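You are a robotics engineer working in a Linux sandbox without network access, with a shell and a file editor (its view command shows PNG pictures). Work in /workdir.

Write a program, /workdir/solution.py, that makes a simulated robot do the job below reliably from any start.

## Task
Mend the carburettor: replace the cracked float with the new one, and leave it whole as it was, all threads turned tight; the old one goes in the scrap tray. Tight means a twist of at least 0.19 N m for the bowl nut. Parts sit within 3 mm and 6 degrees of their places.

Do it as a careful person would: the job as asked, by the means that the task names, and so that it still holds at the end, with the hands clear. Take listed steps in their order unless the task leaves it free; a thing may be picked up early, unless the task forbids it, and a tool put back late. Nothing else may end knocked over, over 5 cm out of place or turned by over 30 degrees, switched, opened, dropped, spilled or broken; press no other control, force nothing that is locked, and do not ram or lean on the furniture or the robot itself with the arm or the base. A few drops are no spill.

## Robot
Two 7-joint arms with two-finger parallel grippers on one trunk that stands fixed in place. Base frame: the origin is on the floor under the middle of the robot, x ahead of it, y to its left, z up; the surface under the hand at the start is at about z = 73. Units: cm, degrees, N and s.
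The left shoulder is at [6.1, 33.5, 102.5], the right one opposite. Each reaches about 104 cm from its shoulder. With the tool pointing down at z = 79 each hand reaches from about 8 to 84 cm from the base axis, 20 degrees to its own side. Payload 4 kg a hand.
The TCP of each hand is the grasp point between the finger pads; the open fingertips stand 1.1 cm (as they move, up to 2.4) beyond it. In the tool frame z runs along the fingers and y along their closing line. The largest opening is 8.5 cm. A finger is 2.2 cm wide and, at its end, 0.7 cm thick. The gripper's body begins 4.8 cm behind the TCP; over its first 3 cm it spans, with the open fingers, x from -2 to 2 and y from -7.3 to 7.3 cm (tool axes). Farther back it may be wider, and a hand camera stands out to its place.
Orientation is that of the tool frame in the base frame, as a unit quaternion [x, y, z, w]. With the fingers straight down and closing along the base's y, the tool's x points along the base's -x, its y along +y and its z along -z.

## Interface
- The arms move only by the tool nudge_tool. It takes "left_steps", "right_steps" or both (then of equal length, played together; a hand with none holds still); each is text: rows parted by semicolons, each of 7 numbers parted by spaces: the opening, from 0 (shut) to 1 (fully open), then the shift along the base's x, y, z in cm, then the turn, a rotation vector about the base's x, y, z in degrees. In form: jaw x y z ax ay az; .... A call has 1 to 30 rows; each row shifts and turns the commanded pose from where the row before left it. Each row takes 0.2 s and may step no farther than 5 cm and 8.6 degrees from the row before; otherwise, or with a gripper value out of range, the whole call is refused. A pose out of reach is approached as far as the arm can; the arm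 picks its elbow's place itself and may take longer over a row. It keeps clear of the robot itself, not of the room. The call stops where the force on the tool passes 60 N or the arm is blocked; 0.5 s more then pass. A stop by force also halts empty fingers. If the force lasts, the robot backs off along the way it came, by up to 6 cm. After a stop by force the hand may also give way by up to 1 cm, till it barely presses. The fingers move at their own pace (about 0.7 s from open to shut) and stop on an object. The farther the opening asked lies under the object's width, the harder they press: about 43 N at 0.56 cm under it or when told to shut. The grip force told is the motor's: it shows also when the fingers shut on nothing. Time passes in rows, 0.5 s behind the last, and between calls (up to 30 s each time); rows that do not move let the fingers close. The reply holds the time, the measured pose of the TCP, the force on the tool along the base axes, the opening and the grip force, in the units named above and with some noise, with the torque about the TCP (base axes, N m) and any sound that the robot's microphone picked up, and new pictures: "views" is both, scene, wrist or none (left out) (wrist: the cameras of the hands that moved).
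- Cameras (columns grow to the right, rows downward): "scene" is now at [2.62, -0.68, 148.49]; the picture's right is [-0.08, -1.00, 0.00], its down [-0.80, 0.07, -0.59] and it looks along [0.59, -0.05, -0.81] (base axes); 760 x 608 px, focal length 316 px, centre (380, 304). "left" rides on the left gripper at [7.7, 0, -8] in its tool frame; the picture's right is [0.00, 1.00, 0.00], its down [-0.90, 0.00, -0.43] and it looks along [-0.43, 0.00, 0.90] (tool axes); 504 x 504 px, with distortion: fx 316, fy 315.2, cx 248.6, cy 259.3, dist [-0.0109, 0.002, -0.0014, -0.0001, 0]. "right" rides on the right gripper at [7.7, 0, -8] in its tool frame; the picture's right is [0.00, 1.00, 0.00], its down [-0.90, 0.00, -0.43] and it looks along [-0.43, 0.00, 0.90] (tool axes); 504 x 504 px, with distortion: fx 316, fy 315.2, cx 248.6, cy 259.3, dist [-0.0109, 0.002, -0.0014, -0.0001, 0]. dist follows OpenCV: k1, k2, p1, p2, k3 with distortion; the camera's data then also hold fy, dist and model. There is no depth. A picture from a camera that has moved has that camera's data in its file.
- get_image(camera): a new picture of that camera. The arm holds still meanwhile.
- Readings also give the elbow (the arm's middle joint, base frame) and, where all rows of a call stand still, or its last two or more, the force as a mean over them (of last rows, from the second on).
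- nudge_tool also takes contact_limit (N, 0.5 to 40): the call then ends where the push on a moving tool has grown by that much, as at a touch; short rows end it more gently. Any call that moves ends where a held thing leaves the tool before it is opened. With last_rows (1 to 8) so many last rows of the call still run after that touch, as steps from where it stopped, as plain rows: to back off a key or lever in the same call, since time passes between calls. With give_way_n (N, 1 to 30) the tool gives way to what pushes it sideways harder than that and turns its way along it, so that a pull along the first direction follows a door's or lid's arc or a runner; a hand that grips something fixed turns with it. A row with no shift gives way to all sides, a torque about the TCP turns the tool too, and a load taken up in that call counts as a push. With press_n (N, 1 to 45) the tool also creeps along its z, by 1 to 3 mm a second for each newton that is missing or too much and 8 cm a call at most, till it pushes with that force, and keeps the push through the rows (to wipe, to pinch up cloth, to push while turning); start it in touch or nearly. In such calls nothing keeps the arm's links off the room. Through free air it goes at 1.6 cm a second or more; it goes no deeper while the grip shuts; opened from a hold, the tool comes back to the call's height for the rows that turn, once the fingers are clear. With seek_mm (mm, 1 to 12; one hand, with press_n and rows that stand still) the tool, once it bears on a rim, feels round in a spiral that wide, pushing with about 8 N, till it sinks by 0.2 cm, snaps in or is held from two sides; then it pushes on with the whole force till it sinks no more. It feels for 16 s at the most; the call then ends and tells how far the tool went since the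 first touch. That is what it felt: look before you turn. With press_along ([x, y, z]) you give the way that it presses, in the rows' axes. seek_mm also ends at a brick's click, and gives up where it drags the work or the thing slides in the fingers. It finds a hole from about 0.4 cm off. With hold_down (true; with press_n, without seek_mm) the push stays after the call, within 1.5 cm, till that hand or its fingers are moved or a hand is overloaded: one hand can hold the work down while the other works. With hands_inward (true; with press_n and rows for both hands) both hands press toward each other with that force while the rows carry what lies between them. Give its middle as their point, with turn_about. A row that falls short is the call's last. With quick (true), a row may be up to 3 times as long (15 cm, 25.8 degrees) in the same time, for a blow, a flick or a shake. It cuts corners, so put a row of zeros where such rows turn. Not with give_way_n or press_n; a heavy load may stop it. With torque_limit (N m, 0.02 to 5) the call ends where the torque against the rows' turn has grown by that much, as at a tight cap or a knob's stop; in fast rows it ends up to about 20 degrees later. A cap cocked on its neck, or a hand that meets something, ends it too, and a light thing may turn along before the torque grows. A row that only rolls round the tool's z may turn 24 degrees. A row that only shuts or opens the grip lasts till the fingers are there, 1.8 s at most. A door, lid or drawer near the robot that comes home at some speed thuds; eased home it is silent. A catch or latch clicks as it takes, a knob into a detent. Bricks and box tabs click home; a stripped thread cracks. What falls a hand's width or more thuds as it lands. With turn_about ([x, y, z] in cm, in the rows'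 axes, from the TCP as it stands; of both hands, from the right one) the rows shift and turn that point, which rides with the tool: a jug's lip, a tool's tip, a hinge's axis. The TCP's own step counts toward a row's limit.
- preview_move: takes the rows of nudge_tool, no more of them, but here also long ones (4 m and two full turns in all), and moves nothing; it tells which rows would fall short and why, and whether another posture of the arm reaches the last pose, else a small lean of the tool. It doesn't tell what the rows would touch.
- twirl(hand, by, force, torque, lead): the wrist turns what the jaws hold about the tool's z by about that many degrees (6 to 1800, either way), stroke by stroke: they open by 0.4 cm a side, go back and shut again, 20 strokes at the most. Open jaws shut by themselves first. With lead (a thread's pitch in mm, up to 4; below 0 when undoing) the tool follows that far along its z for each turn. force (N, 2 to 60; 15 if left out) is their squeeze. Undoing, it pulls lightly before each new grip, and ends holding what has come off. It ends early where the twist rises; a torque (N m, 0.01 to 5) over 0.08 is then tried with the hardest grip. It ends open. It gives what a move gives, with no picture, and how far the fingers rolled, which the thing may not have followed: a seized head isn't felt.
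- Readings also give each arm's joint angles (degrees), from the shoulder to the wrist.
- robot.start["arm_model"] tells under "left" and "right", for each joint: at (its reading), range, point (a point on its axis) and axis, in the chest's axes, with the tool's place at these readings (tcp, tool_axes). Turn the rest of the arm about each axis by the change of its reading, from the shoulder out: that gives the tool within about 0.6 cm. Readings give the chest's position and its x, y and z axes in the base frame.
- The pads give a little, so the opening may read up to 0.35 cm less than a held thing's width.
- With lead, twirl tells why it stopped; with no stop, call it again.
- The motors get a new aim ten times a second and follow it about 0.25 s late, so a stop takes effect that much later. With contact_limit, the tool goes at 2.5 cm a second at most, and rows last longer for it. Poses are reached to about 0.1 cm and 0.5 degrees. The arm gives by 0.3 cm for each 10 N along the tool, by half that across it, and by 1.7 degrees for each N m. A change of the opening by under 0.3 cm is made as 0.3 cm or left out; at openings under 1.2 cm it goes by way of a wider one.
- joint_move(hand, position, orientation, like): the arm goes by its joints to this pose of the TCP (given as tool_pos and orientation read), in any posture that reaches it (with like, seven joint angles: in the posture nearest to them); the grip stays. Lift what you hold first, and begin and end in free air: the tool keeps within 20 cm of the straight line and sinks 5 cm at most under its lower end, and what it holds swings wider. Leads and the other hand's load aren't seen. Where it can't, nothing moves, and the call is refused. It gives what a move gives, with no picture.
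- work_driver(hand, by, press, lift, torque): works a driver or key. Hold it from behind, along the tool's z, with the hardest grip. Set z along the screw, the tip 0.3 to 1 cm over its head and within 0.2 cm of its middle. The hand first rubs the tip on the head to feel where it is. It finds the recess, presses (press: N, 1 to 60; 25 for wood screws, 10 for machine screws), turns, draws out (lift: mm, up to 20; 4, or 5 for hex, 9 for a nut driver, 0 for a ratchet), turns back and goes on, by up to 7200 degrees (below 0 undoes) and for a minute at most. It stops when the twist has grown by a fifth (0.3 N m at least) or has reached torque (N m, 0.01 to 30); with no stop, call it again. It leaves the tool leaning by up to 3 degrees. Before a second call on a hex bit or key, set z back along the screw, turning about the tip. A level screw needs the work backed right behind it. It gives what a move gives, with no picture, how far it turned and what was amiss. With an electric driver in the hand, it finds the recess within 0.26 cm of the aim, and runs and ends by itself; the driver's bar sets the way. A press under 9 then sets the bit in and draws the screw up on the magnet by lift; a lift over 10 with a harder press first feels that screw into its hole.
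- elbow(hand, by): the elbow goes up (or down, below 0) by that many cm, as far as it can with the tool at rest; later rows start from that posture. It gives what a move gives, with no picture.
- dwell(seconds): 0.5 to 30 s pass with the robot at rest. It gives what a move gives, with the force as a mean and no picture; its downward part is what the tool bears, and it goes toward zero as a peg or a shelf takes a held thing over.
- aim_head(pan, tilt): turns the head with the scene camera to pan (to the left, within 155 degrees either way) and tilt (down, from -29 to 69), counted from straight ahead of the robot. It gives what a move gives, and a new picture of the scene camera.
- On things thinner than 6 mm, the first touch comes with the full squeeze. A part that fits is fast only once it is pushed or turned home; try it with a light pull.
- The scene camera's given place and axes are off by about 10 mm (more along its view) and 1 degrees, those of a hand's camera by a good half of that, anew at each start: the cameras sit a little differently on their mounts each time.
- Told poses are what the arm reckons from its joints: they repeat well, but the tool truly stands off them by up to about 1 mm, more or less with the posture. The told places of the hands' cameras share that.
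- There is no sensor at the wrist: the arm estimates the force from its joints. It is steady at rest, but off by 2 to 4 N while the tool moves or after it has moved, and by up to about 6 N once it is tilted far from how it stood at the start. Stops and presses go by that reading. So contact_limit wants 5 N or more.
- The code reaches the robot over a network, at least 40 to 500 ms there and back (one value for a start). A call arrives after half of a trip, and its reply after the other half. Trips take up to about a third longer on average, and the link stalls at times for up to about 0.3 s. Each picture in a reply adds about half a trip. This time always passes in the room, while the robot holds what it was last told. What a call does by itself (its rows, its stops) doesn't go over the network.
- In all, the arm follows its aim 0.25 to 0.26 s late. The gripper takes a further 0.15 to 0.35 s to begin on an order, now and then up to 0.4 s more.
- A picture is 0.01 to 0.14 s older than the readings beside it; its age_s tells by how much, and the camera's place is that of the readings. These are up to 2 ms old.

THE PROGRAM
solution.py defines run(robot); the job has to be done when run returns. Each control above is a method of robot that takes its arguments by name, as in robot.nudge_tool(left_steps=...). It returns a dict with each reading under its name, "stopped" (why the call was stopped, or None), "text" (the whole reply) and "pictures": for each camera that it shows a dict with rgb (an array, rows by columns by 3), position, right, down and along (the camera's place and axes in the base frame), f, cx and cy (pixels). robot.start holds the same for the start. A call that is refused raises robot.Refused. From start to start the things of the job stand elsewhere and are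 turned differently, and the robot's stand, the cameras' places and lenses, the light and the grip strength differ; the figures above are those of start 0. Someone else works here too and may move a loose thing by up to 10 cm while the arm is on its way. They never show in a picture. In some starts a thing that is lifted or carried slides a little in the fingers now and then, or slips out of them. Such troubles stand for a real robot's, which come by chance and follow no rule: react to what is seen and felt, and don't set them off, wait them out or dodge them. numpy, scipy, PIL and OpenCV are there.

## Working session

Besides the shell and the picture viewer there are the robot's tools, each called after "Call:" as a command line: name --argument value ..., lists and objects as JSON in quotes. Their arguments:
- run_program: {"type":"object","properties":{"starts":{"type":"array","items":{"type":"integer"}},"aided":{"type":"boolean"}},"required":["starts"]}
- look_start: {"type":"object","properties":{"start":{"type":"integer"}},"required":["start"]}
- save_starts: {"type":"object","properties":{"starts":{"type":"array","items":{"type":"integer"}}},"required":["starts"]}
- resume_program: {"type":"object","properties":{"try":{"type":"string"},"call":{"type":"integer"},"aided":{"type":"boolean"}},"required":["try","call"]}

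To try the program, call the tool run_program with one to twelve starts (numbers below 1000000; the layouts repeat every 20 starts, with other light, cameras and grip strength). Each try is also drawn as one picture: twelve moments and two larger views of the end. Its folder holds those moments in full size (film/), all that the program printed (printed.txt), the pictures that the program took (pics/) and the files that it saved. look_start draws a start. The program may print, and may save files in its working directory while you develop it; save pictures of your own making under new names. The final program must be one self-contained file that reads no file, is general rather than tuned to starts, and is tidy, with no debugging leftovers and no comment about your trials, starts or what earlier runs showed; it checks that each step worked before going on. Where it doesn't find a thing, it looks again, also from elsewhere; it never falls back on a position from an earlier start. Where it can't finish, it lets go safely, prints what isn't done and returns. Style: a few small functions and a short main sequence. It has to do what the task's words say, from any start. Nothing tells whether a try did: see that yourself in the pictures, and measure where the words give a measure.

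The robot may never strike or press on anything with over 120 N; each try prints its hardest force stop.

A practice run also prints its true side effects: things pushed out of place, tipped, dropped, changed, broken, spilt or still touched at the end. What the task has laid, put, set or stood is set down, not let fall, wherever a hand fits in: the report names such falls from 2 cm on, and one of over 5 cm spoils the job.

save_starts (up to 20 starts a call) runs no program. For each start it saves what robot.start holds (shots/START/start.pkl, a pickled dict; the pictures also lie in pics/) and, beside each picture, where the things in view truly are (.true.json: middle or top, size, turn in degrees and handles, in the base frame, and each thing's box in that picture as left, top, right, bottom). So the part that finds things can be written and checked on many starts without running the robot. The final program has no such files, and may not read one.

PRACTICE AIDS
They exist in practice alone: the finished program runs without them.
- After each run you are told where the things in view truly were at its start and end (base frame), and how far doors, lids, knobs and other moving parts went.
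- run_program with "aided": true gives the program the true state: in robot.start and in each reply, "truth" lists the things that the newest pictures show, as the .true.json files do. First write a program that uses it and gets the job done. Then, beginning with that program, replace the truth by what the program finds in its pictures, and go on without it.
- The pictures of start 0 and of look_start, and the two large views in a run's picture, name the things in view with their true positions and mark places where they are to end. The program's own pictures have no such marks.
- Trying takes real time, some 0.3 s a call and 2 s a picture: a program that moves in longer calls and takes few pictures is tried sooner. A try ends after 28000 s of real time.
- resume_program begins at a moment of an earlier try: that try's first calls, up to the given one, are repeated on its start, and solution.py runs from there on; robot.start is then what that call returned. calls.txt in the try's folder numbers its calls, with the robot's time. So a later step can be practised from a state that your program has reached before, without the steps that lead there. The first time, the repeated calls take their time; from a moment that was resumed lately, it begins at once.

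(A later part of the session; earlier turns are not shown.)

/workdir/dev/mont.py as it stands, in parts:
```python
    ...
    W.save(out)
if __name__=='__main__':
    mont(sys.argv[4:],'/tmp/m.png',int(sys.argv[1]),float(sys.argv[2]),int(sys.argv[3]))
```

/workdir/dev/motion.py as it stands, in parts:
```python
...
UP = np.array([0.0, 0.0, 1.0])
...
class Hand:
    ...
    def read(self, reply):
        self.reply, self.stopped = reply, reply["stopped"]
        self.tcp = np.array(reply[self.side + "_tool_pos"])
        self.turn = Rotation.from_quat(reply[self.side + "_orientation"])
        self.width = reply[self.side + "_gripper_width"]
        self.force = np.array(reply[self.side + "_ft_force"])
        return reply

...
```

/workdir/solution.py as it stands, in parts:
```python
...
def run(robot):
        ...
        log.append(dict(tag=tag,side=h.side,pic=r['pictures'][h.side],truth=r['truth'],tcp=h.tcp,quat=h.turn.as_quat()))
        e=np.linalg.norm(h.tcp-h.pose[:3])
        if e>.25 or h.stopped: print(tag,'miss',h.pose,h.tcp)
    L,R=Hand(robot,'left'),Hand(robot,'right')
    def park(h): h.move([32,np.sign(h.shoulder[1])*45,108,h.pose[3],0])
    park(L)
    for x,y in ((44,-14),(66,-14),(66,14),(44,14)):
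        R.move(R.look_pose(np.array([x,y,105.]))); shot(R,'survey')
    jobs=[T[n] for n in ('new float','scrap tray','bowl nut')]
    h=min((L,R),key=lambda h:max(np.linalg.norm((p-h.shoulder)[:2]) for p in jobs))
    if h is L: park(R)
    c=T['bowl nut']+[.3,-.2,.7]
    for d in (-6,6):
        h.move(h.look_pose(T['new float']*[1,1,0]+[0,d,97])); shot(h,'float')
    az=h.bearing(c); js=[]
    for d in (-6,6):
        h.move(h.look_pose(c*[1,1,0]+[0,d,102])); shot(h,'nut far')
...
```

View /tmp/m.png

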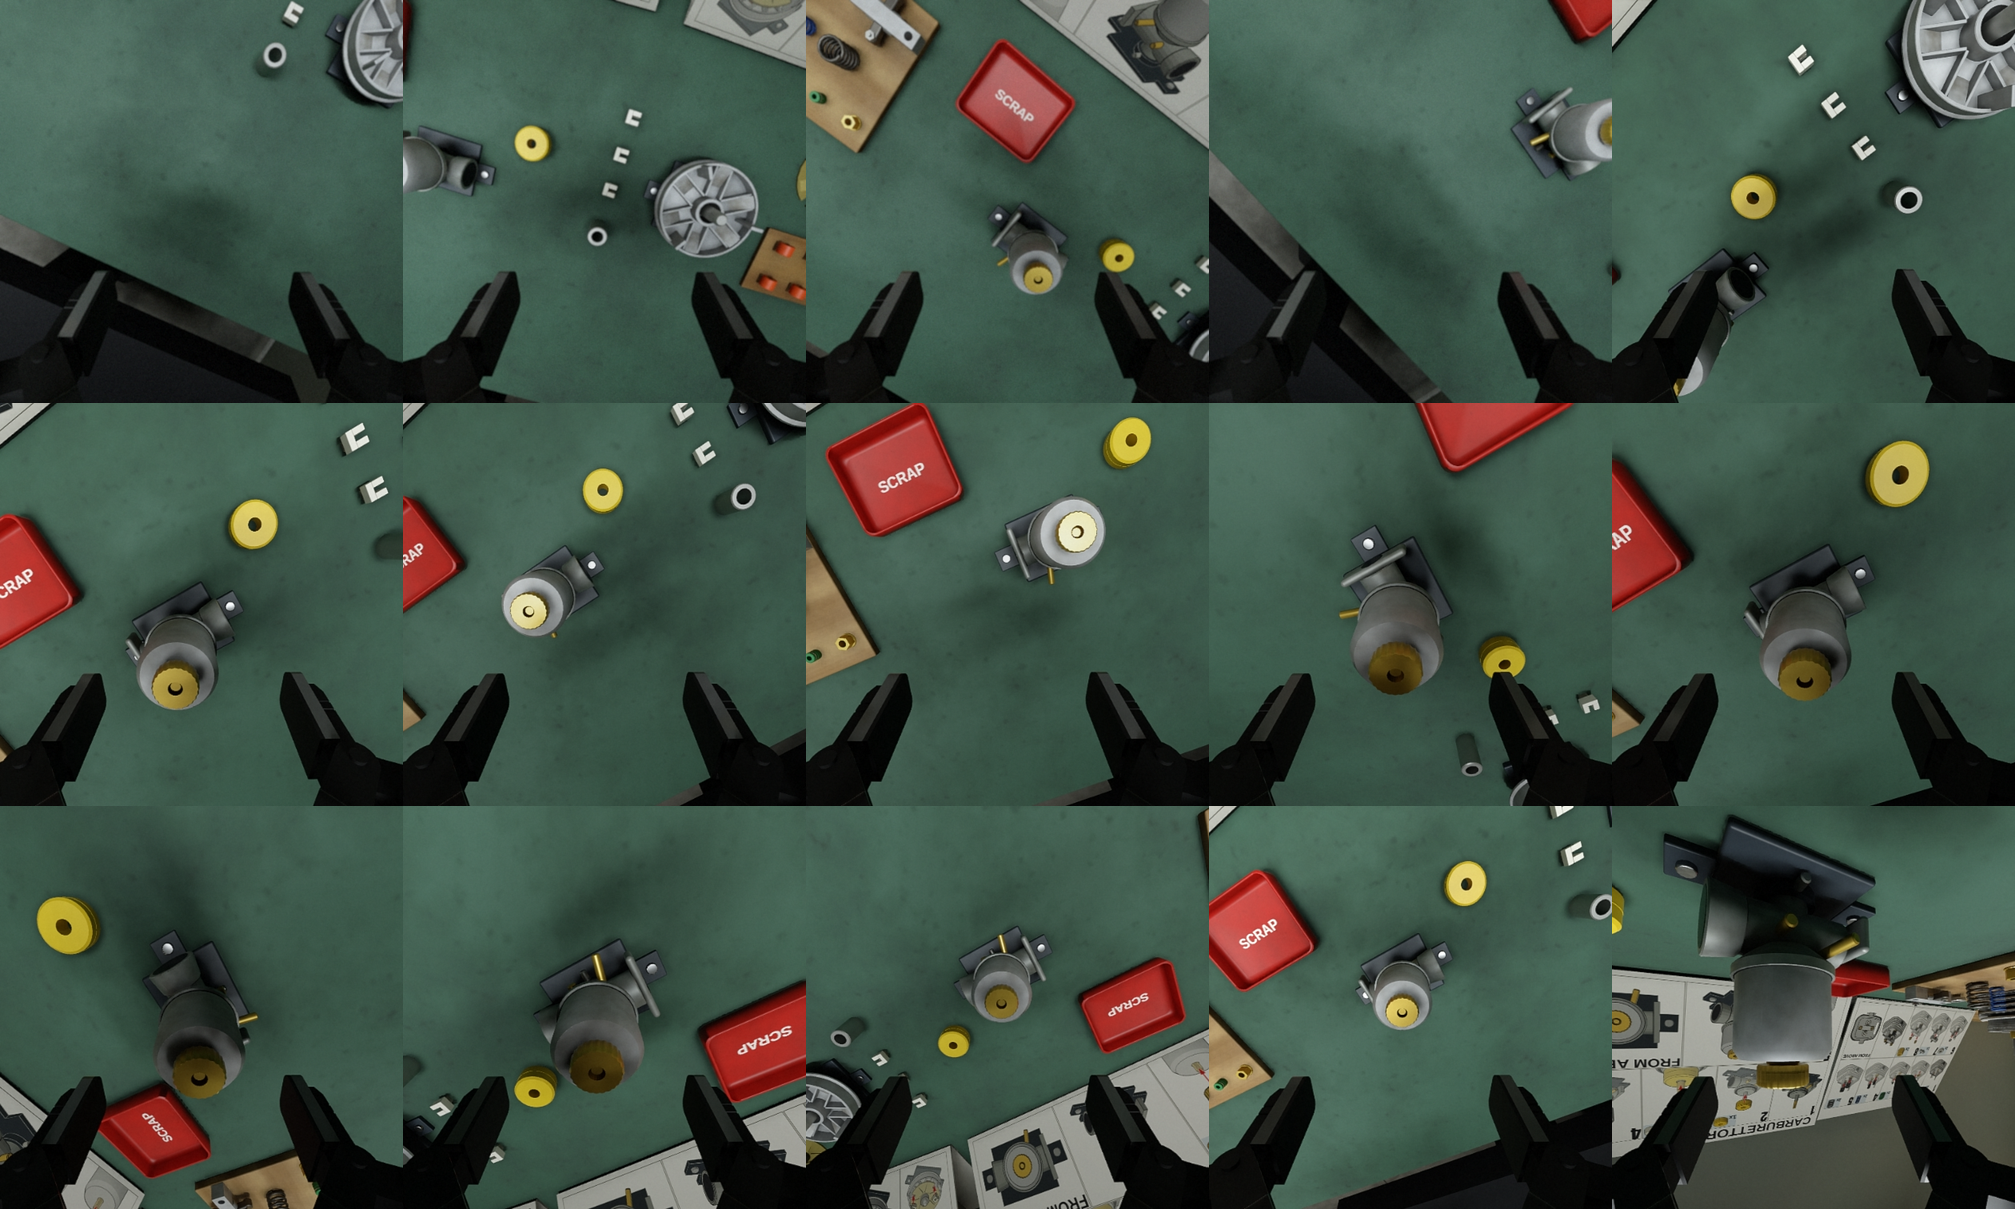

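```bash
cd /workdir; cat > dev/vision.py <<'EOF'
from collections import namedtuple

Part = namedtuple("Part", "name outline hole seat colours")
NUT = Part("bowl nut", ((0.9, -0.7), (1.37, -0.42), (1.37, 0.62), (1.3, 0.7)), 0.44, 10.6, ("yellow",))
BOWL = Part("float bowl", ((2.7, -2.2), (2.7, 1.7), (2.38, 2.2)), 0.47, 7.7, ("grey",))
BAFFLE = Part("jet baffle", ((1.13, -0.5), (1.13, 0.5)), 0.48, 8.9, ("grey",))
FLOAT = ((1.8, -1.05), (2.0, -0.8), (2.0, 0.8), (1.8, 1.05))
OLD = Part("cracked float", FLOAT, 0.58, 7.15, ("brown",))
NEW = Part("new float", FLOAT, 0.58, 7.15, ("yellow",))


def unit(v):
    return v / (np.linalg.norm(v, axis=-1, keepdims=True) + 1e-9)


class View:
    """A hand camera's picture; mount is the camera's error (turn, shift) and is shared by all its views."""

    def __init__(self, picture, mount):
        self.mount = mount
        self.eye = np.array(picture["position"])
        self.axes = np.array([picture[k] for k in ("right", "down", "along")])
        self.focal = np.array([picture["f"], picture.get("fy", picture["f"])])
        self.middle = np.array([picture["cx"], picture["cy"]])
        self.dist = np.array(picture.get("dist", np.zeros(5)), float)
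        log = np.log(cv2.GaussianBlur(picture["rgb"].astype(np.float32), (0, 0), 0.8) + 6)
        red, green, blue = cv2.split(log)
        self.image = cv2.merge([red - green, blue - green, 0.35 * log.mean(2)])

    def project(self, points):
        q = Rotation.from_rotvec(self.mount[:3]).apply((points - self.eye) @ self.axes.T) + self.mount[3:]
        x, y = (q[:, :2] / np.maximum(q[:, 2:], 0.5)).T
        k1, k2, p1, p2, k3 = self.dist
        r = np.minimum(x * x + y * y, 3)
        gain = 1 + r * (k1 + r * (k2 + r * k3))
        bent = [x * gain + 2 * p1 * x * y + p2 * (r + 2 * x * x), y * gain + p1 * (r + 2 * y * y) + 2 * p2 * x * y]
        return np.stack(bent, 1) * self.focal + self.middle

    def on_level(self, pixels, z):
        flat = cv2.undistortPoints(((pixels - self.middle) / self.focal).reshape(-1, 1, 2), np.eye(3), self.dist)[:, 0]
        back = Rotation.from_rotvec(-self.mount[:3])
        rays = back.apply(np.c_[flat, np.ones(len(flat))]) @ self.axes
        eye = self.eye - back.apply(self.mount[3:]) @ self.axes
        return eye + rays * ((z - eye[2]) / rays[:, 2:])


def sample(image, pixels):
    return cv2.remap(image, pixels.astype(np.float32), None, cv2.INTER_LINEAR, borderMode=cv2.BORDER_REPLICATE)


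def frame(axis):
    """Rotation that takes the vertical to the axis."""
    return Rotation.align_vectors([axis], [UP])[0]


def ring(radius, z, n=48):
    a = np.arange(n) * 2 * np.pi / n
    return np.c_[radius * np.cos(a), radius * np.sin(a), np.full(n, z)]


def contour(view, part, centre, turn):
    """Points (in the part's own axes) on its silhouette and on the rim of its hole, with their normals in the picture."""
    shell = np.vstack([ring(*r) for r in part.outline])
    pixels = view.project(centre + turn.apply(shell))
    hull = cv2.convexHull(pixels.astype(np.float32), returnPoints=False)[:, 0]
    hull = np.r_[hull, hull[0]]
    way = np.r_[0, np.cumsum(np.linalg.norm(np.diff(pixels[hull], axis=0), axis=1))]
    steps = np.linspace(0, way[-1], 48, endpoint=False)
    loops = [np.stack([np.interp(steps, way, c) for c in shell[hull].T], 1)]
    facing = unit(view.eye - centre) @ turn.apply(UP)
    if abs(facing) > 0.35:
        loops.append(ring(part.hole, part.outline[-1 if facing > 0 else 0][1], 20))
    normals = []
    for loop in loops:
        pixels = view.project(centre + turn.apply(loop))
        normals.append(unit(np.roll(pixels, -1, 0) - np.roll(pixels, 1, 0)) @ [[0, -1], [1, 0]])
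    return np.vstack(loops), np.vstack(normals)


def edges(view, pixels, normals, reach):
    """Offset along each normal to the strongest change of colour within reach, and its strength."""
    offsets = np.arange(-reach - 1, reach + 1.01, 0.25)
    strip = sample(view.image, pixels[:, None] + offsets[None, :, None] * normals[:, None])
    slope = np.linalg.norm(strip[:, 8:] - strip[:, :-8], axis=2)
    offsets = offsets[4:-4]
    best = (slope * np.exp(-0.5 * (offsets / (1.2 * reach)) ** 2)).argmax(1)
    near = np.abs(offsets - offsets[best, None]) <= 1.5
    strength = (slope * near).max(1)
    peak = np.maximum(slope - 0.7 * strength[:, None], 0) * near + 1e-9
    return peak @ offsets / peak.sum(1), strength
EOF
cat > dev/t1.py <<'EOF'
exec(open('dev/motion.py').read()); exec(open('dev/vision.py').read())
import pickle,glob
np.set_printoptions(precision=3,suppress=True,linewidth=200)
def draw(v,rgb,part,c,turn=Rotation.identity(),r=None,size=380,g=.7):
    pts,nn=contour(v,part,c,turn); px=v.project(c+turn.apply(pts)); m=(px.max(0)+px.min(0))/2
    r=r or max(np.ptp(px,axis=0))*.7
    k=size/(2*r); M=np.array([[k,0,size/2-k*m[0]],[0,k,size/2-k*m[1]]])
    im=cv2.warpAffine(((rgb/255.)**g*255).astype('uint8'),M,(size,size),flags=cv2.INTER_CUBIC)
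    for p in px: cv2.circle(im,tuple(np.round(M@[*p,1]).astype(int)),1,(255,0,255),-1)
    return im
def show(tiles,cols=5,f='/tmp/m.png'):
    tiles=tiles+[tiles[0]*0]*(-len(tiles)%cols)
    cv2.imwrite(f,np.vstack([np.hstack(tiles[i:i+cols]) for i in range(0,len(tiles),cols)])[...,::-1])
if __name__=='__main__':
  tiles=[]
  for d in ['014_start18','015_start1','015_start10','015_start8']:
    log=pickle.load(open(f'runs/{d}/log.pkl','rb'))
    c0=np.array([t['centre'] for l in log for t in l['truth'] if t['name']=='bowl nut'][0])
    mount=np.zeros(6); c=c0.copy()
    L=[l for l in log if l['tag'].startswith('nut')]
    V=[View(l['pic'],mount) for l in L]
    I=Rotation.identity()
    for reach in (20,14,10,6,3,2,2):
        obs=[]
        for v in V:
            pts,nn=contour(v,NUT,c,I)
            if reach>6: pts,nn=pts[:48],nn[:48]
            px=v.project(c+pts); o,s=edges(v,px,nn,reach); obs.append((v,pts,nn,px+o[:,None]*nn,np.minimum(s/.15,1)))
        def res(x):
            mount[:]=x[:6]; cc=np.r_[x[6:8],c0[2]]
            return np.concatenate([((v.project(cc+p)-t)*n).sum(1)*w for v,p,n,t,w in obs]+[x[:3]/.02,x[3:6]/1.])
        r=least_squares(res,np.r_[mount,c[:2]],loss='cauchy',f_scale=max(.4,reach/5)); res(r.x); c=np.r_[r.x[6:8],c0[2]]
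    print(d,np.degrees(mount[:3]),mount[3:],c-c0,'rms',np.median(np.abs(r.fun)))
    for v,p,n,t,w in obs:
        e=((t-v.project(c+p))*n).sum(1); print('    ',np.array([np.median(e[:48]),np.median(e[48:])]),np.linalg.lstsq(n,e,rcond=None)[0],end='')
    print()
    sv=log[-1]
    tiles+=[draw(V[i],L[i]['pic']['rgb'],NUT,c) for i in (0,2,5,7)]+[draw(View(sv['pic'],mount),sv['pic']['rgb'],NUT,c)]
  show(tiles)
EOF
python3 dev/t1.py
```

```text
014_start18 [1.929 0.596 0.464] [-0.492 -0.041  0.569] [-0.073 -0.044  0.   ] rms 0.5508679474362139
     [-0.301  0.181] [-0.87  -0.603]     [0.543 0.055] [1.024 0.194]     [0.49  0.873] [-0.38   0.543]     [-0.295  0.609] [-0.061 -0.03 ]     [-0.427  0.379] [0.031 0.523]     [-0.813  0.498] [0.353 0.15 ]     [-0.286  0.018] [-0.03   0.622]     [0.06  0.105] [-0.001  0.928]
015_start1 [ 0.572 -0.458 -0.288] [-0.221  0.833  0.733] [0.051 0.151 0.   ] rms 0.5284189725478732
     [ 0.061 -0.023] [-1.159  0.497]     [0.3   0.279] [ 0.751 -0.613]     [-0.576  0.11 ] [0.297 0.365]     [-0.035  1.1  ] [0.066 0.185]     [-0.22   1.197] [-0.403 -0.156]     [-1.006  0.374] [-0.119  0.187]     [-0.306  0.097] [-0.032  0.664]     [0.125 0.236] [0.138 0.845]
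015_start10 [ 0.477 -2.534  5.167] [0.656 0.401 1.64 ] [-0.142  0.115  0.   ] rms 0.4534416498117466
     [-0.864  1.07 ] [-0.875  1.455]     [-0.072 -0.02 ] [ 0.295 -0.062]     [ 0.032 -0.232] [0.223 0.022]     [0.39 0.93] [-0.241  0.189]     [0.075 1.046] [-0.194 -0.343]     [-0.152  0.531] [ 0.028 -0.196]     [-0.07  0.12] [-0.023  0.438]     [-0.577  0.604] [ 0.229 -0.163]
015_start8 [ 1.332 -0.096  0.349] [ 0.55  -0.337 -1.095] [ 0.054 -0.173  0.   ] rms 0.6637165509491935
     [0.744 0.173] [-1.107  0.533]     [0.584 0.371] [ 1.226 -0.819]     [-0.379  0.419] [0.112 0.097]     [-0.201  1.215] [-0.041  0.078]     [-0.044  0.986] [-0.046  0.098]     [-0.778  0.784] [-0.59  -0.346]     [-0.147  0.329] [0.08  0.808]     [0.338 0.038] [-0.174  0.913]
```

View /tmp/m.png

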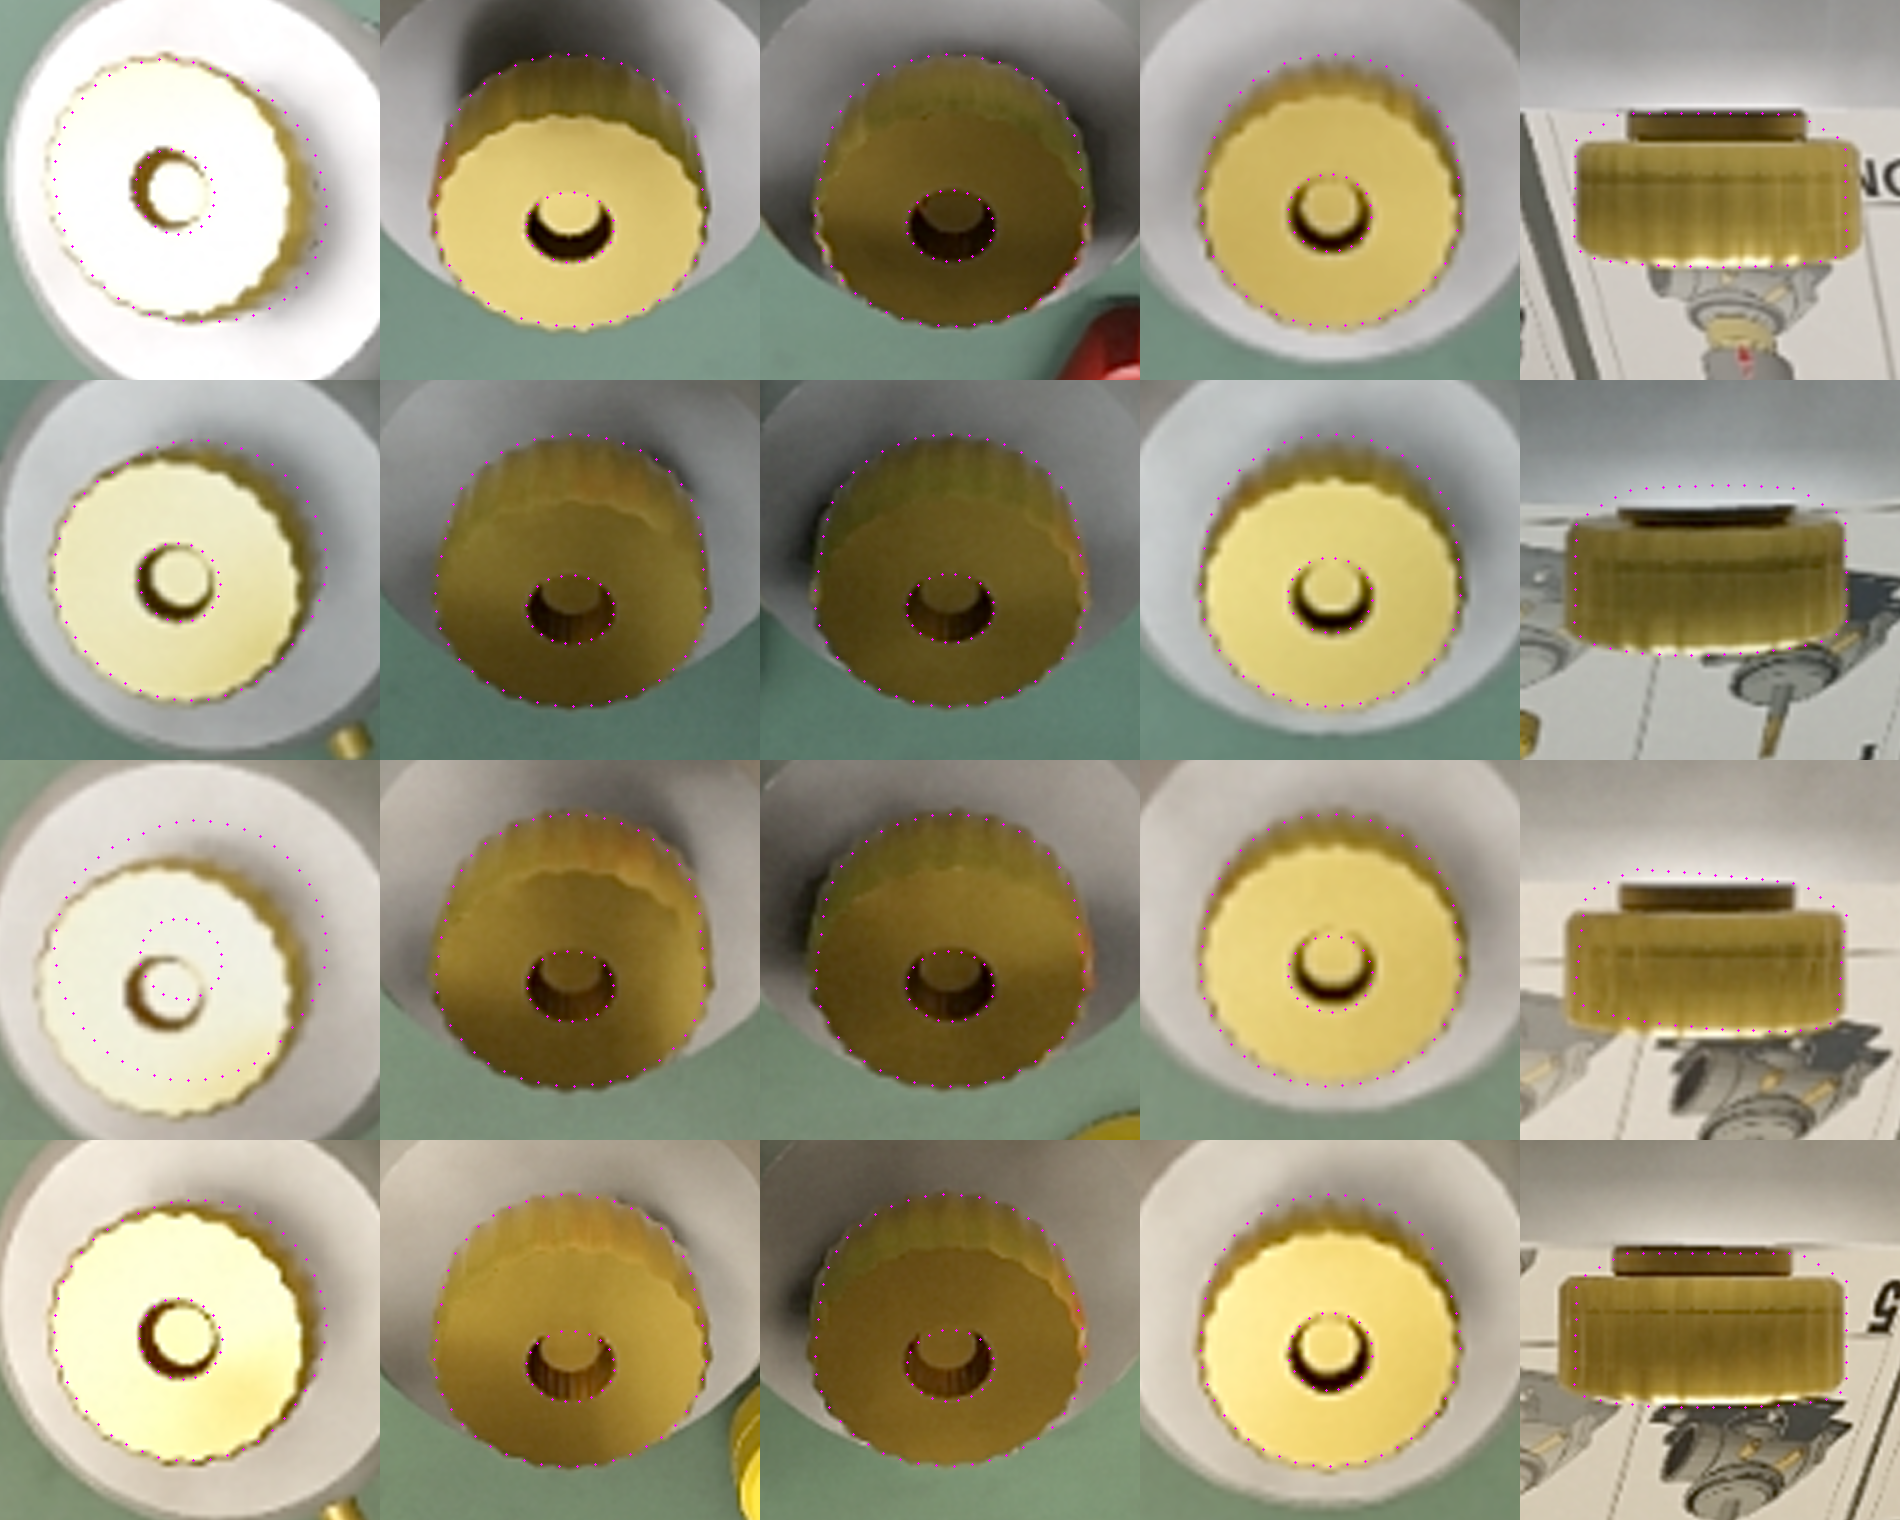

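```bash
cd /workdir; ls; ls dev runs; cat dev/motion.py; cat dev/vision.py
```

```text
dev
pics
runs
shots
solution.py
start0
dev:
base.py
mont.py
motion.py
t1.py
vision.py

runs:
002_start0
003_start0
004_start0
005_start0
006_start0
007_start0
008_start0
009_start0
010_start0
011_start0
012_start0
013_start1
013_start10
013_start18
013_start8
014_start1
014_start10
014_start18
015_start1
015_start10
015_start8
import cv2
import numpy as np
from scipy.optimize import least_squares
from scipy.spatial.transform import Rotation

UP = np.array([0.0, 0.0, 1.0])
WIDEST = 8.5
CAMERA = np.array([7.7, 0.0, -8.0])


class Trouble(Exception):
    pass


def attitude(yaw, lean):
    return Rotation.from_euler("ZY", [yaw, 180 - lean], degrees=True)


class Hand:
    def __init__(self, robot, side):
        self.robot, self.side = robot, side
        self.sign = 1 if side == "left" else -1
        self.shoulder = np.array([6.1, 33.5 * self.sign, 102.5])
        self.pose = np.zeros(5)
        self.opening = WIDEST
        self.read(robot.start)
        self.resync()

    def read(self, reply):
        self.reply, self.stopped = reply, reply["stopped"]
        self.tcp = np.array(reply[self.side + "_tool_pos"])
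        self.turn = Rotation.from_quat(reply[self.side + "_orientation"])
        self.width = reply[self.side + "_gripper_width"]
        self.force = np.array(reply[self.side + "_ft_force"])
        return reply

    def resync(self):
        x, y, z = self.turn.as_matrix().T
        yaw = np.degrees(np.arctan2(-y[0], y[1]))
        yaw += 360 * round((self.pose[3] - yaw) / 360)
        self.pose = np.array([*self.tcp, yaw, np.degrees(np.arctan2(-x[2], -z[2]))])
        self.aim = self.turn

    def play(self, rows, **options):
        text = "; ".join(" ".join(f"{v:.4f}" for v in (self.opening / WIDEST, *row)) for row in rows)
        return self.read(self.robot.nudge_tool(**{self.side + "_steps": text}, **options))

    def move(self, pose, step=3.0, swing=8.0, **options):
        start, pose = self.pose, np.array(pose, float)
        change = pose - start
        n = int(max(np.linalg.norm(change[:3]) / step, np.hypot(*change[3:]) / swing)) + 1
        for first in range(0, n, 30):
            rows = []
            for k in range(first + 1, min(first + 30, n) + 1):
                self.pose = start + change * k / n
                turn = attitude(*self.pose[3:])
                rows.append([*change[:3] / n, *(turn * self.aim.inv()).as_rotvec(degrees=True)])
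                self.aim = turn
            self.play(rows, **options)
            if self.stopped:
                self.resync()
                return False
        return True

    def jaws(self, opening):
        self.opening = min(opening, WIDEST)
        self.play(np.zeros((2, 6)))

    def bearing(self, point):
        return np.degrees(np.arctan2(point[1] - self.shoulder[1], point[0] - self.shoulder[0]))

    def reaches(self, pose):
        wrist = pose[:3] - 31 * attitude(*pose[3:]).apply(UP)
        return np.linalg.norm(wrist - self.shoulder) < 72

    def pic(self):
        return self.robot.get_image(camera=self.side)

    def look_pose(self, eye):
        yaw = self.bearing(eye) + 180 * self.sign
        for lean in range(-12, -60, -6):
            pose = np.array([*(eye - attitude(yaw, lean).apply(CAMERA)), yaw, lean])
            if self.reaches(pose): break
        return pose
from collections import namedtuple

Part = namedtuple("Part", "name outline hole seat colours")
NUT = Part("bowl nut", ((0.9, -0.7), (1.37, -0.42), (1.37, 0.62), (1.3, 0.7)), 0.44, 10.6, ("yellow",))
BOWL = Part("float bowl", ((2.7, -2.2), (2.7, 1.7), (2.38, 2.2)), 0.47, 7.7, ("grey",))
BAFFLE = Part("jet baffle", ((1.13, -0.5), (1.13, 0.5)), 0.48, 8.9, ("grey",))
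FLOAT = ((1.8, -1.05), (2.0, -0.8), (2.0, 0.8), (1.8, 1.05))
OLD = Part("cracked float", FLOAT, 0.58, 7.15, ("brown",))
NEW = Part("new float", FLOAT, 0.58, 7.15, ("yellow",))


def unit(v):
    return v / (np.linalg.norm(v, axis=-1, keepdims=True) + 1e-9)


class View:
    """A hand camera's picture; mount is the camera's error (turn, shift) and is shared by all its views."""

    def __init__(self, picture, mount):
        self.mount = mount
        self.eye = np.array(picture["position"])
        self.axes = np.array([picture[k] for k in ("right", "down", "along")])
        self.focal = np.array([picture["f"], picture.get("fy", picture["f"])])
        self.middle = np.array([picture["cx"], picture["cy"]])
        self.dist = np.array(picture.get("dist", np.zeros(5)), float)
        log = np.log(cv2.GaussianBlur(picture["rgb"].astype(np.float32), (0, 0), 0.8) + 6)
        red, green, blue = cv2.split(log)
        self.image = cv2.merge([red - green, blue - green, 0.35 * log.mean(2)])

    def project(self, points):
        q = Rotation.from_rotvec(self.mount[:3]).apply((points - self.eye) @ self.axes.T) + self.mount[3:]
        x, y = (q[:, :2] / np.maximum(q[:, 2:], 0.5)).T
        k1, k2, p1, p2, k3 = self.dist
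        r = np.minimum(x * x + y * y, 3)
        gain = 1 + r * (k1 + r * (k2 + r * k3))
        bent = [x * gain + 2 * p1 * x * y + p2 * (r + 2 * x * x), y * gain + p1 * (r + 2 * y * y) + 2 * p2 * x * y]
        return np.stack(bent, 1) * self.focal + self.middle

    def on_level(self, pixels, z):
        flat = cv2.undistortPoints(((pixels - self.middle) / self.focal).reshape(-1, 1, 2), np.eye(3), self.dist)[:, 0]
        back = Rotation.from_rotvec(-self.mount[:3])
        rays = back.apply(np.c_[flat, np.ones(len(flat))]) @ self.axes
        eye = self.eye - back.apply(self.mount[3:]) @ self.axes
        return eye + rays * ((z - eye[2]) / rays[:, 2:])


def sample(image, pixels):
    return cv2.remap(image, pixels.astype(np.float32), None, cv2.INTER_LINEAR, borderMode=cv2.BORDER_REPLICATE)


def frame(axis):
    """Rotation that takes the vertical to the axis."""
    return Rotation.align_vectors([axis], [UP])[0]


def ring(radius, z, n=48):
    a = np.arange(n) * 2 * np.pi / n
    return np.c_[radius * np.cos(a), radius * np.sin(a), np.full(n, z)]


def contour(view, part, centre, turn):
    """Points (in the part's own axes) on its silhouette and on the rim of its hole, with their normals in the picture."""
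    shell = np.vstack([ring(*r) for r in part.outline])
    pixels = view.project(centre + turn.apply(shell))
    hull = cv2.convexHull(pixels.astype(np.float32), returnPoints=False)[:, 0]
    hull = np.r_[hull, hull[0]]
    way = np.r_[0, np.cumsum(np.linalg.norm(np.diff(pixels[hull], axis=0), axis=1))]
    steps = np.linspace(0, way[-1], 48, endpoint=False)
    loops = [np.stack([np.interp(steps, way, c) for c in shell[hull].T], 1)]
    facing = unit(view.eye - centre) @ turn.apply(UP)
    if abs(facing) > 0.35:
        loops.append(ring(part.hole, part.outline[-1 if facing > 0 else 0][1], 20))
    normals = []
    for loop in loops:
        pixels = view.project(centre + turn.apply(loop))
        normals.append(unit(np.roll(pixels, -1, 0) - np.roll(pixels, 1, 0)) @ [[0, -1], [1, 0]])
    return np.vstack(loops), np.vstack(normals)


def edges(view, pixels, normals, reach):
    """Offset along each normal to the strongest change of colour within reach, and its strength."""
    offsets = np.arange(-reach - 1, reach + 1.01, 0.25)
    strip = sample(view.image, pixels[:, None] + offsets[None, :, None] * normals[:, None])
    slope = np.linalg.norm(strip[:, 8:] - strip[:, :-8], axis=2)
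    offsets = offsets[4:-4]
    best = (slope * np.exp(-0.5 * (offsets / (1.2 * reach)) ** 2)).argmax(1)
    near = np.abs(offsets - offsets[best, None]) <= 1.5
    strength = (slope * near).max(1)
    peak = np.maximum(slope - 0.7 * strength[:, None], 0) * near + 1e-9
    return peak @ offsets / peak.sum(1), strength
```

```bash
cd /workdir; cat dev/t1.py; cat solution.py; cat dev/base.py; cat dev/mont.py
```

```text
exec(open('dev/motion.py').read()); exec(open('dev/vision.py').read())
import pickle,glob
np.set_printoptions(precision=3,suppress=True,linewidth=200)
def draw(v,rgb,part,c,turn=Rotation.identity(),r=None,size=380,g=.7):
    pts,nn=contour(v,part,c,turn); px=v.project(c+turn.apply(pts)); m=(px.max(0)+px.min(0))/2
    r=r or max(np.ptp(px,axis=0))*.7
    k=size/(2*r); M=np.array([[k,0,size/2-k*m[0]],[0,k,size/2-k*m[1]]])
    im=cv2.warpAffine(((rgb/255.)**g*255).astype('uint8'),M,(size,size),flags=cv2.INTER_CUBIC)
    for p in px: cv2.circle(im,tuple(np.round(M@[*p,1]).astype(int)),1,(255,0,255),-1)
    return im
def show(tiles,cols=5,f='/tmp/m.png'):
    tiles=tiles+[tiles[0]*0]*(-len(tiles)%cols)
    cv2.imwrite(f,np.vstack([np.hstack(tiles[i:i+cols]) for i in range(0,len(tiles),cols)])[...,::-1])
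if __name__=='__main__':
  tiles=[]
  for d in ['014_start18','015_start1','015_start10','015_start8']:
    log=pickle.load(open(f'runs/{d}/log.pkl','rb'))
    c0=np.array([t['centre'] for l in log for t in l['truth'] if t['name']=='bowl nut'][0])
    mount=np.zeros(6); c=c0.copy()
    L=[l for l in log if l['tag'].startswith('nut')]
    V=[View(l['pic'],mount) for l in L]
    I=Rotation.identity()
    for reach in (20,14,10,6,3,2,2):
        obs=[]
        for v in V:
            pts,nn=contour(v,NUT,c,I)
            if reach>6: pts,nn=pts[:48],nn[:48]
            px=v.project(c+pts); o,s=edges(v,px,nn,reach); obs.append((v,pts,nn,px+o[:,None]*nn,np.minimum(s/.15,1)))
        def res(x):
            mount[:]=x[:6]; cc=np.r_[x[6:8],c0[2]]
            return np.concatenate([((v.project(cc+p)-t)*n).sum(1)*w for v,p,n,t,w in obs]+[x[:3]/.02,x[3:6]/1.])
        r=least_squares(res,np.r_[mount,c[:2]],loss='cauchy',f_scale=max(.4,reach/5)); res(r.x); c=np.r_[r.x[6:8],c0[2]]
    print(d,np.degrees(mount[:3]),mount[3:],c-c0,'rms',np.median(np.abs(r.fun)))
    for v,p,n,t,w in obs:
        e=((t-v.project(c+p))*n).sum(1); print('    ',np.array([np.median(e[:48]),np.median(e[48:])]),np.linalg.lstsq(n,e,rcond=None)[0],end='')
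    print()
    sv=log[-1]
    tiles+=[draw(V[i],L[i]['pic']['rgb'],NUT,c) for i in (0,2,5,7)]+[draw(View(sv['pic'],mount),sv['pic']['rgb'],NUT,c)]
  show(tiles)
import cv2
import numpy as np
from scipy.optimize import least_squares
from scipy.spatial.transform import Rotation

UP = np.array([0.0, 0.0, 1.0])
WIDEST = 8.5
CAMERA = np.array([7.7, 0.0, -8.0])


class Trouble(Exception):
    pass


def attitude(yaw, lean):
    return Rotation.from_euler("ZY", [yaw, 180 - lean], degrees=True)


class Hand:
    def __init__(self, robot, side):
        self.robot, self.side = robot, side
        self.sign = 1 if side == "left" else -1
        self.shoulder = np.array([6.1, 33.5 * self.sign, 102.5])
        self.pose = np.zeros(5)
        self.opening = WIDEST
        self.read(robot.start)
        self.resync()

    def read(self, reply):
        self.reply, self.stopped = reply, reply["stopped"]
        self.tcp = np.array(reply[self.side + "_tool_pos"])
        self.turn = Rotation.from_quat(reply[self.side + "_orientation"])
        self.width = reply[self.side + "_gripper_width"]
        self.force = np.array(reply[self.side + "_ft_force"])
        return reply

    def resync(self):
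        x, y, z = self.turn.as_matrix().T
        yaw = np.degrees(np.arctan2(-y[0], y[1]))
        yaw += 360 * round((self.pose[3] - yaw) / 360)
        self.pose = np.array([*self.tcp, yaw, np.degrees(np.arctan2(-x[2], -z[2]))])
        self.aim = self.turn

    def play(self, rows, **options):
        text = "; ".join(" ".join(f"{v:.4f}" for v in (self.opening / WIDEST, *row)) for row in rows)
        return self.read(self.robot.nudge_tool(**{self.side + "_steps": text}, **options))

    def move(self, pose, step=3.0, swing=8.0, **options):
        start, pose = self.pose, np.array(pose, float)
        change = pose - start
        n = int(max(np.linalg.norm(change[:3]) / step, np.hypot(*change[3:]) / swing)) + 1
        for first in range(0, n, 30):
            rows = []
            for k in range(first + 1, min(first + 30, n) + 1):
                self.pose = start + change * k / n
                turn = attitude(*self.pose[3:])
                rows.append([*change[:3] / n, *(turn * self.aim.inv()).as_rotvec(degrees=True)])
                self.aim = turn
            self.play(rows, **options)
            if self.stopped:
                self.resync()
                return False
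        return True

    def jaws(self, opening):
        self.opening = min(opening, WIDEST)
        self.play(np.zeros((2, 6)))

    def bearing(self, point):
        return np.degrees(np.arctan2(point[1] - self.shoulder[1], point[0] - self.shoulder[0]))

    def reaches(self, pose):
        wrist = pose[:3] - 31 * attitude(*pose[3:]).apply(UP)
        return np.linalg.norm(wrist - self.shoulder) < 72

    def pic(self):
        return self.robot.get_image(camera=self.side)

    def look_pose(self, eye):
        yaw = self.bearing(eye) + 180 * self.sign
        for lean in range(-12, -60, -6):
            pose = np.array([*(eye - attitude(yaw, lean).apply(CAMERA)), yaw, lean])
            if self.reaches(pose): break
        return pose
import pickle
def run(robot):
    log=[]; T={}
    def shot(h,tag):
        r=h.pic()
        for t in r['truth']:
            if 'centre' in t: T[t['name']]=np.array(t['centre'])
        log.append(dict(tag=tag,side=h.side,pic=r['pictures'][h.side],truth=r['truth'],tcp=h.tcp,quat=h.turn.as_quat()))
        e=np.linalg.norm(h.tcp-h.pose[:3])
        if e>.25 or h.stopped: print(tag,'miss',h.pose,h.tcp)
    L,R=Hand(robot,'left'),Hand(robot,'right')
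    def park(h): h.move([32,np.sign(h.shoulder[1])*45,108,h.pose[3],0])
    park(L)
    for x,y in ((44,-14),(66,-14),(66,14),(44,14)):
        R.move(R.look_pose(np.array([x,y,105.]))); shot(R,'survey')
    jobs=[T[n] for n in ('new float','scrap tray','bowl nut')]
    h=min((L,R),key=lambda h:max(np.linalg.norm((p-h.shoulder)[:2]) for p in jobs))
    if h is L: park(R)
    c=T['bowl nut']+[.3,-.2,.7]
    for d in (-6,6):
        h.move(h.look_pose(T['new float']*[1,1,0]+[0,d,97])); shot(h,'float')
    az=h.bearing(c); js=[]
    for d in (-6,6):
        h.move(h.look_pose(c*[1,1,0]+[0,d,102])); shot(h,'nut far')
    h.move([*c[:2],90,az+270*h.sign,0])
    for a in (-270,-180,-90,0):
        h.move([*c[:2],86.2,az-a*h.sign,0]); shot(h,'nut near'); js.append(h.reply[h.side+'_joint angles'][-1])
    for a in (0,-180):
        h.move([*c[:2],95,az-a*h.sign,0]); shot(h,'nut mid')
    h.jaws(0); h.move([*c[:2]+[.9,0],87.7,az+180*h.sign,0]); h.move([*c[:2]+[.9,0],85.5,az+180*h.sign,0],step=.1,contact_limit=6)
    print(h.side,js,'top',h.tcp[2]-2.4)
    h.move([*c[:2],95,az+180*h.sign,0]); h.jaws(8.5)
    h.move([*c[:2]-[3,0],92,30*h.sign,0]); h.move([*c[:2]-[3,0],85,30*h.sign,58]); shot(h,'side')
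    pickle.dump(log,open('log.pkl','wb'))
import numpy as np, cv2
from scipy.spatial.transform import Rotation as Rot
DOWN = Rot.from_quat([0,1,0,0])
class Arm:
    def __init__(s, robot, side):
        s.r=robot; s.side=side; s.take(robot.start); s.pos=s.tcp.copy(); s.rot=s.ori; s.jaw=min(1,s.width/8.5)
    def take(s,rep):
        s.rep=rep
        s.tcp=np.array(rep[s.side+'_tool_pos']); s.ori=Rot.from_quat(rep[s.side+'_orientation'])
        s.width=rep[s.side+'_gripper_width']; s.force=np.array(rep[s.side+'_ft_force'])
        return rep
    def rows(s,rows,**kw):
        txt='; '.join(' '.join(f'{v:.4f}' for v in r) for r in rows)
        return s.take(s.r.nudge_tool(**{s.side+'_steps':txt},**kw))
    def go(s,pos=None,rot=None,jaw=None,step=3.0,hold=0,**kw):
        pos=s.tcp if pos is None else np.array(pos,float); rot=s.ori if rot is None else rot
        if jaw is not None: s.jaw=jaw
        d=pos-s.tcp; w=(rot*s.ori.inv()).as_rotvec(degrees=True)
        n=int(max(1,np.ceil(np.linalg.norm(d)/step),np.ceil(np.linalg.norm(w)/8)))
        rows=[[s.jaw,*(d/n),*(w/n)]]*n+[[s.jaw,0,0,0,0,0,0]]*hold
        while rows:
            rep=s.rows(rows[:30],**kw); rows=rows[30:]
        if rep['stopped']: print('go',np.round(pos,2),'->',s.tcp,np.round((s.ori*rot.inv()).as_rotvec(degrees=True),2),'w',s.width,'F',s.force,rep['stopped'])
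        return rep
    def pic(s):
        return s.r.get_image(camera=s.side)['pictures'][s.side]
def ori(yaw=0,pitch=0):
    return Rot.from_euler('z',yaw,degrees=True)*Rot.from_euler('y',-pitch,degrees=True)*DOWN
def truth(rep,names=('float','bowl','baffle')):
    for t in rep.get('truth',[]):
        if any(n in t['name'] for n in names): print('   T',t['name'],t['centre'],t['size'],t['yaw'],t['tilt'],t['foot_top_z'])
def st(R,tag,names=()):
    r=R.rep
    rep=R.r.get_image(camera=R.side)
    print(tag,'t',r['t'],R.tcp,'w',R.width,r[R.side+'_gripper_force'],'F',R.force,(r['stopped'] or '')[:60]); truth(rep,names)
import sys,glob
from PIL import Image
def mont(files,out,cols=3,scale=1.0,rot=0,crop=None):
    ims=[Image.open(f).convert('RGB') for f in files]
    if crop: ims=[i.crop(crop) for i in ims]
    ims=[i.rotate(rot).resize((int(i.width*scale),int(i.height*scale)),Image.LANCZOS) for i in ims]
    w=max(i.width for i in ims);h=max(i.height for i in ims)
    W=Image.new('RGB',(w*cols,h*((len(ims)+cols-1)//cols)))
    for k,i in enumerate(ims): W.paste(i,((k%cols)*w,(k//cols)*h))
    W.save(out)
if __name__=='__main__':
    mont(sys.argv[4:],'/tmp/m.png',int(sys.argv[1]),float(sys.argv[2]),int(sys.argv[3]))
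```

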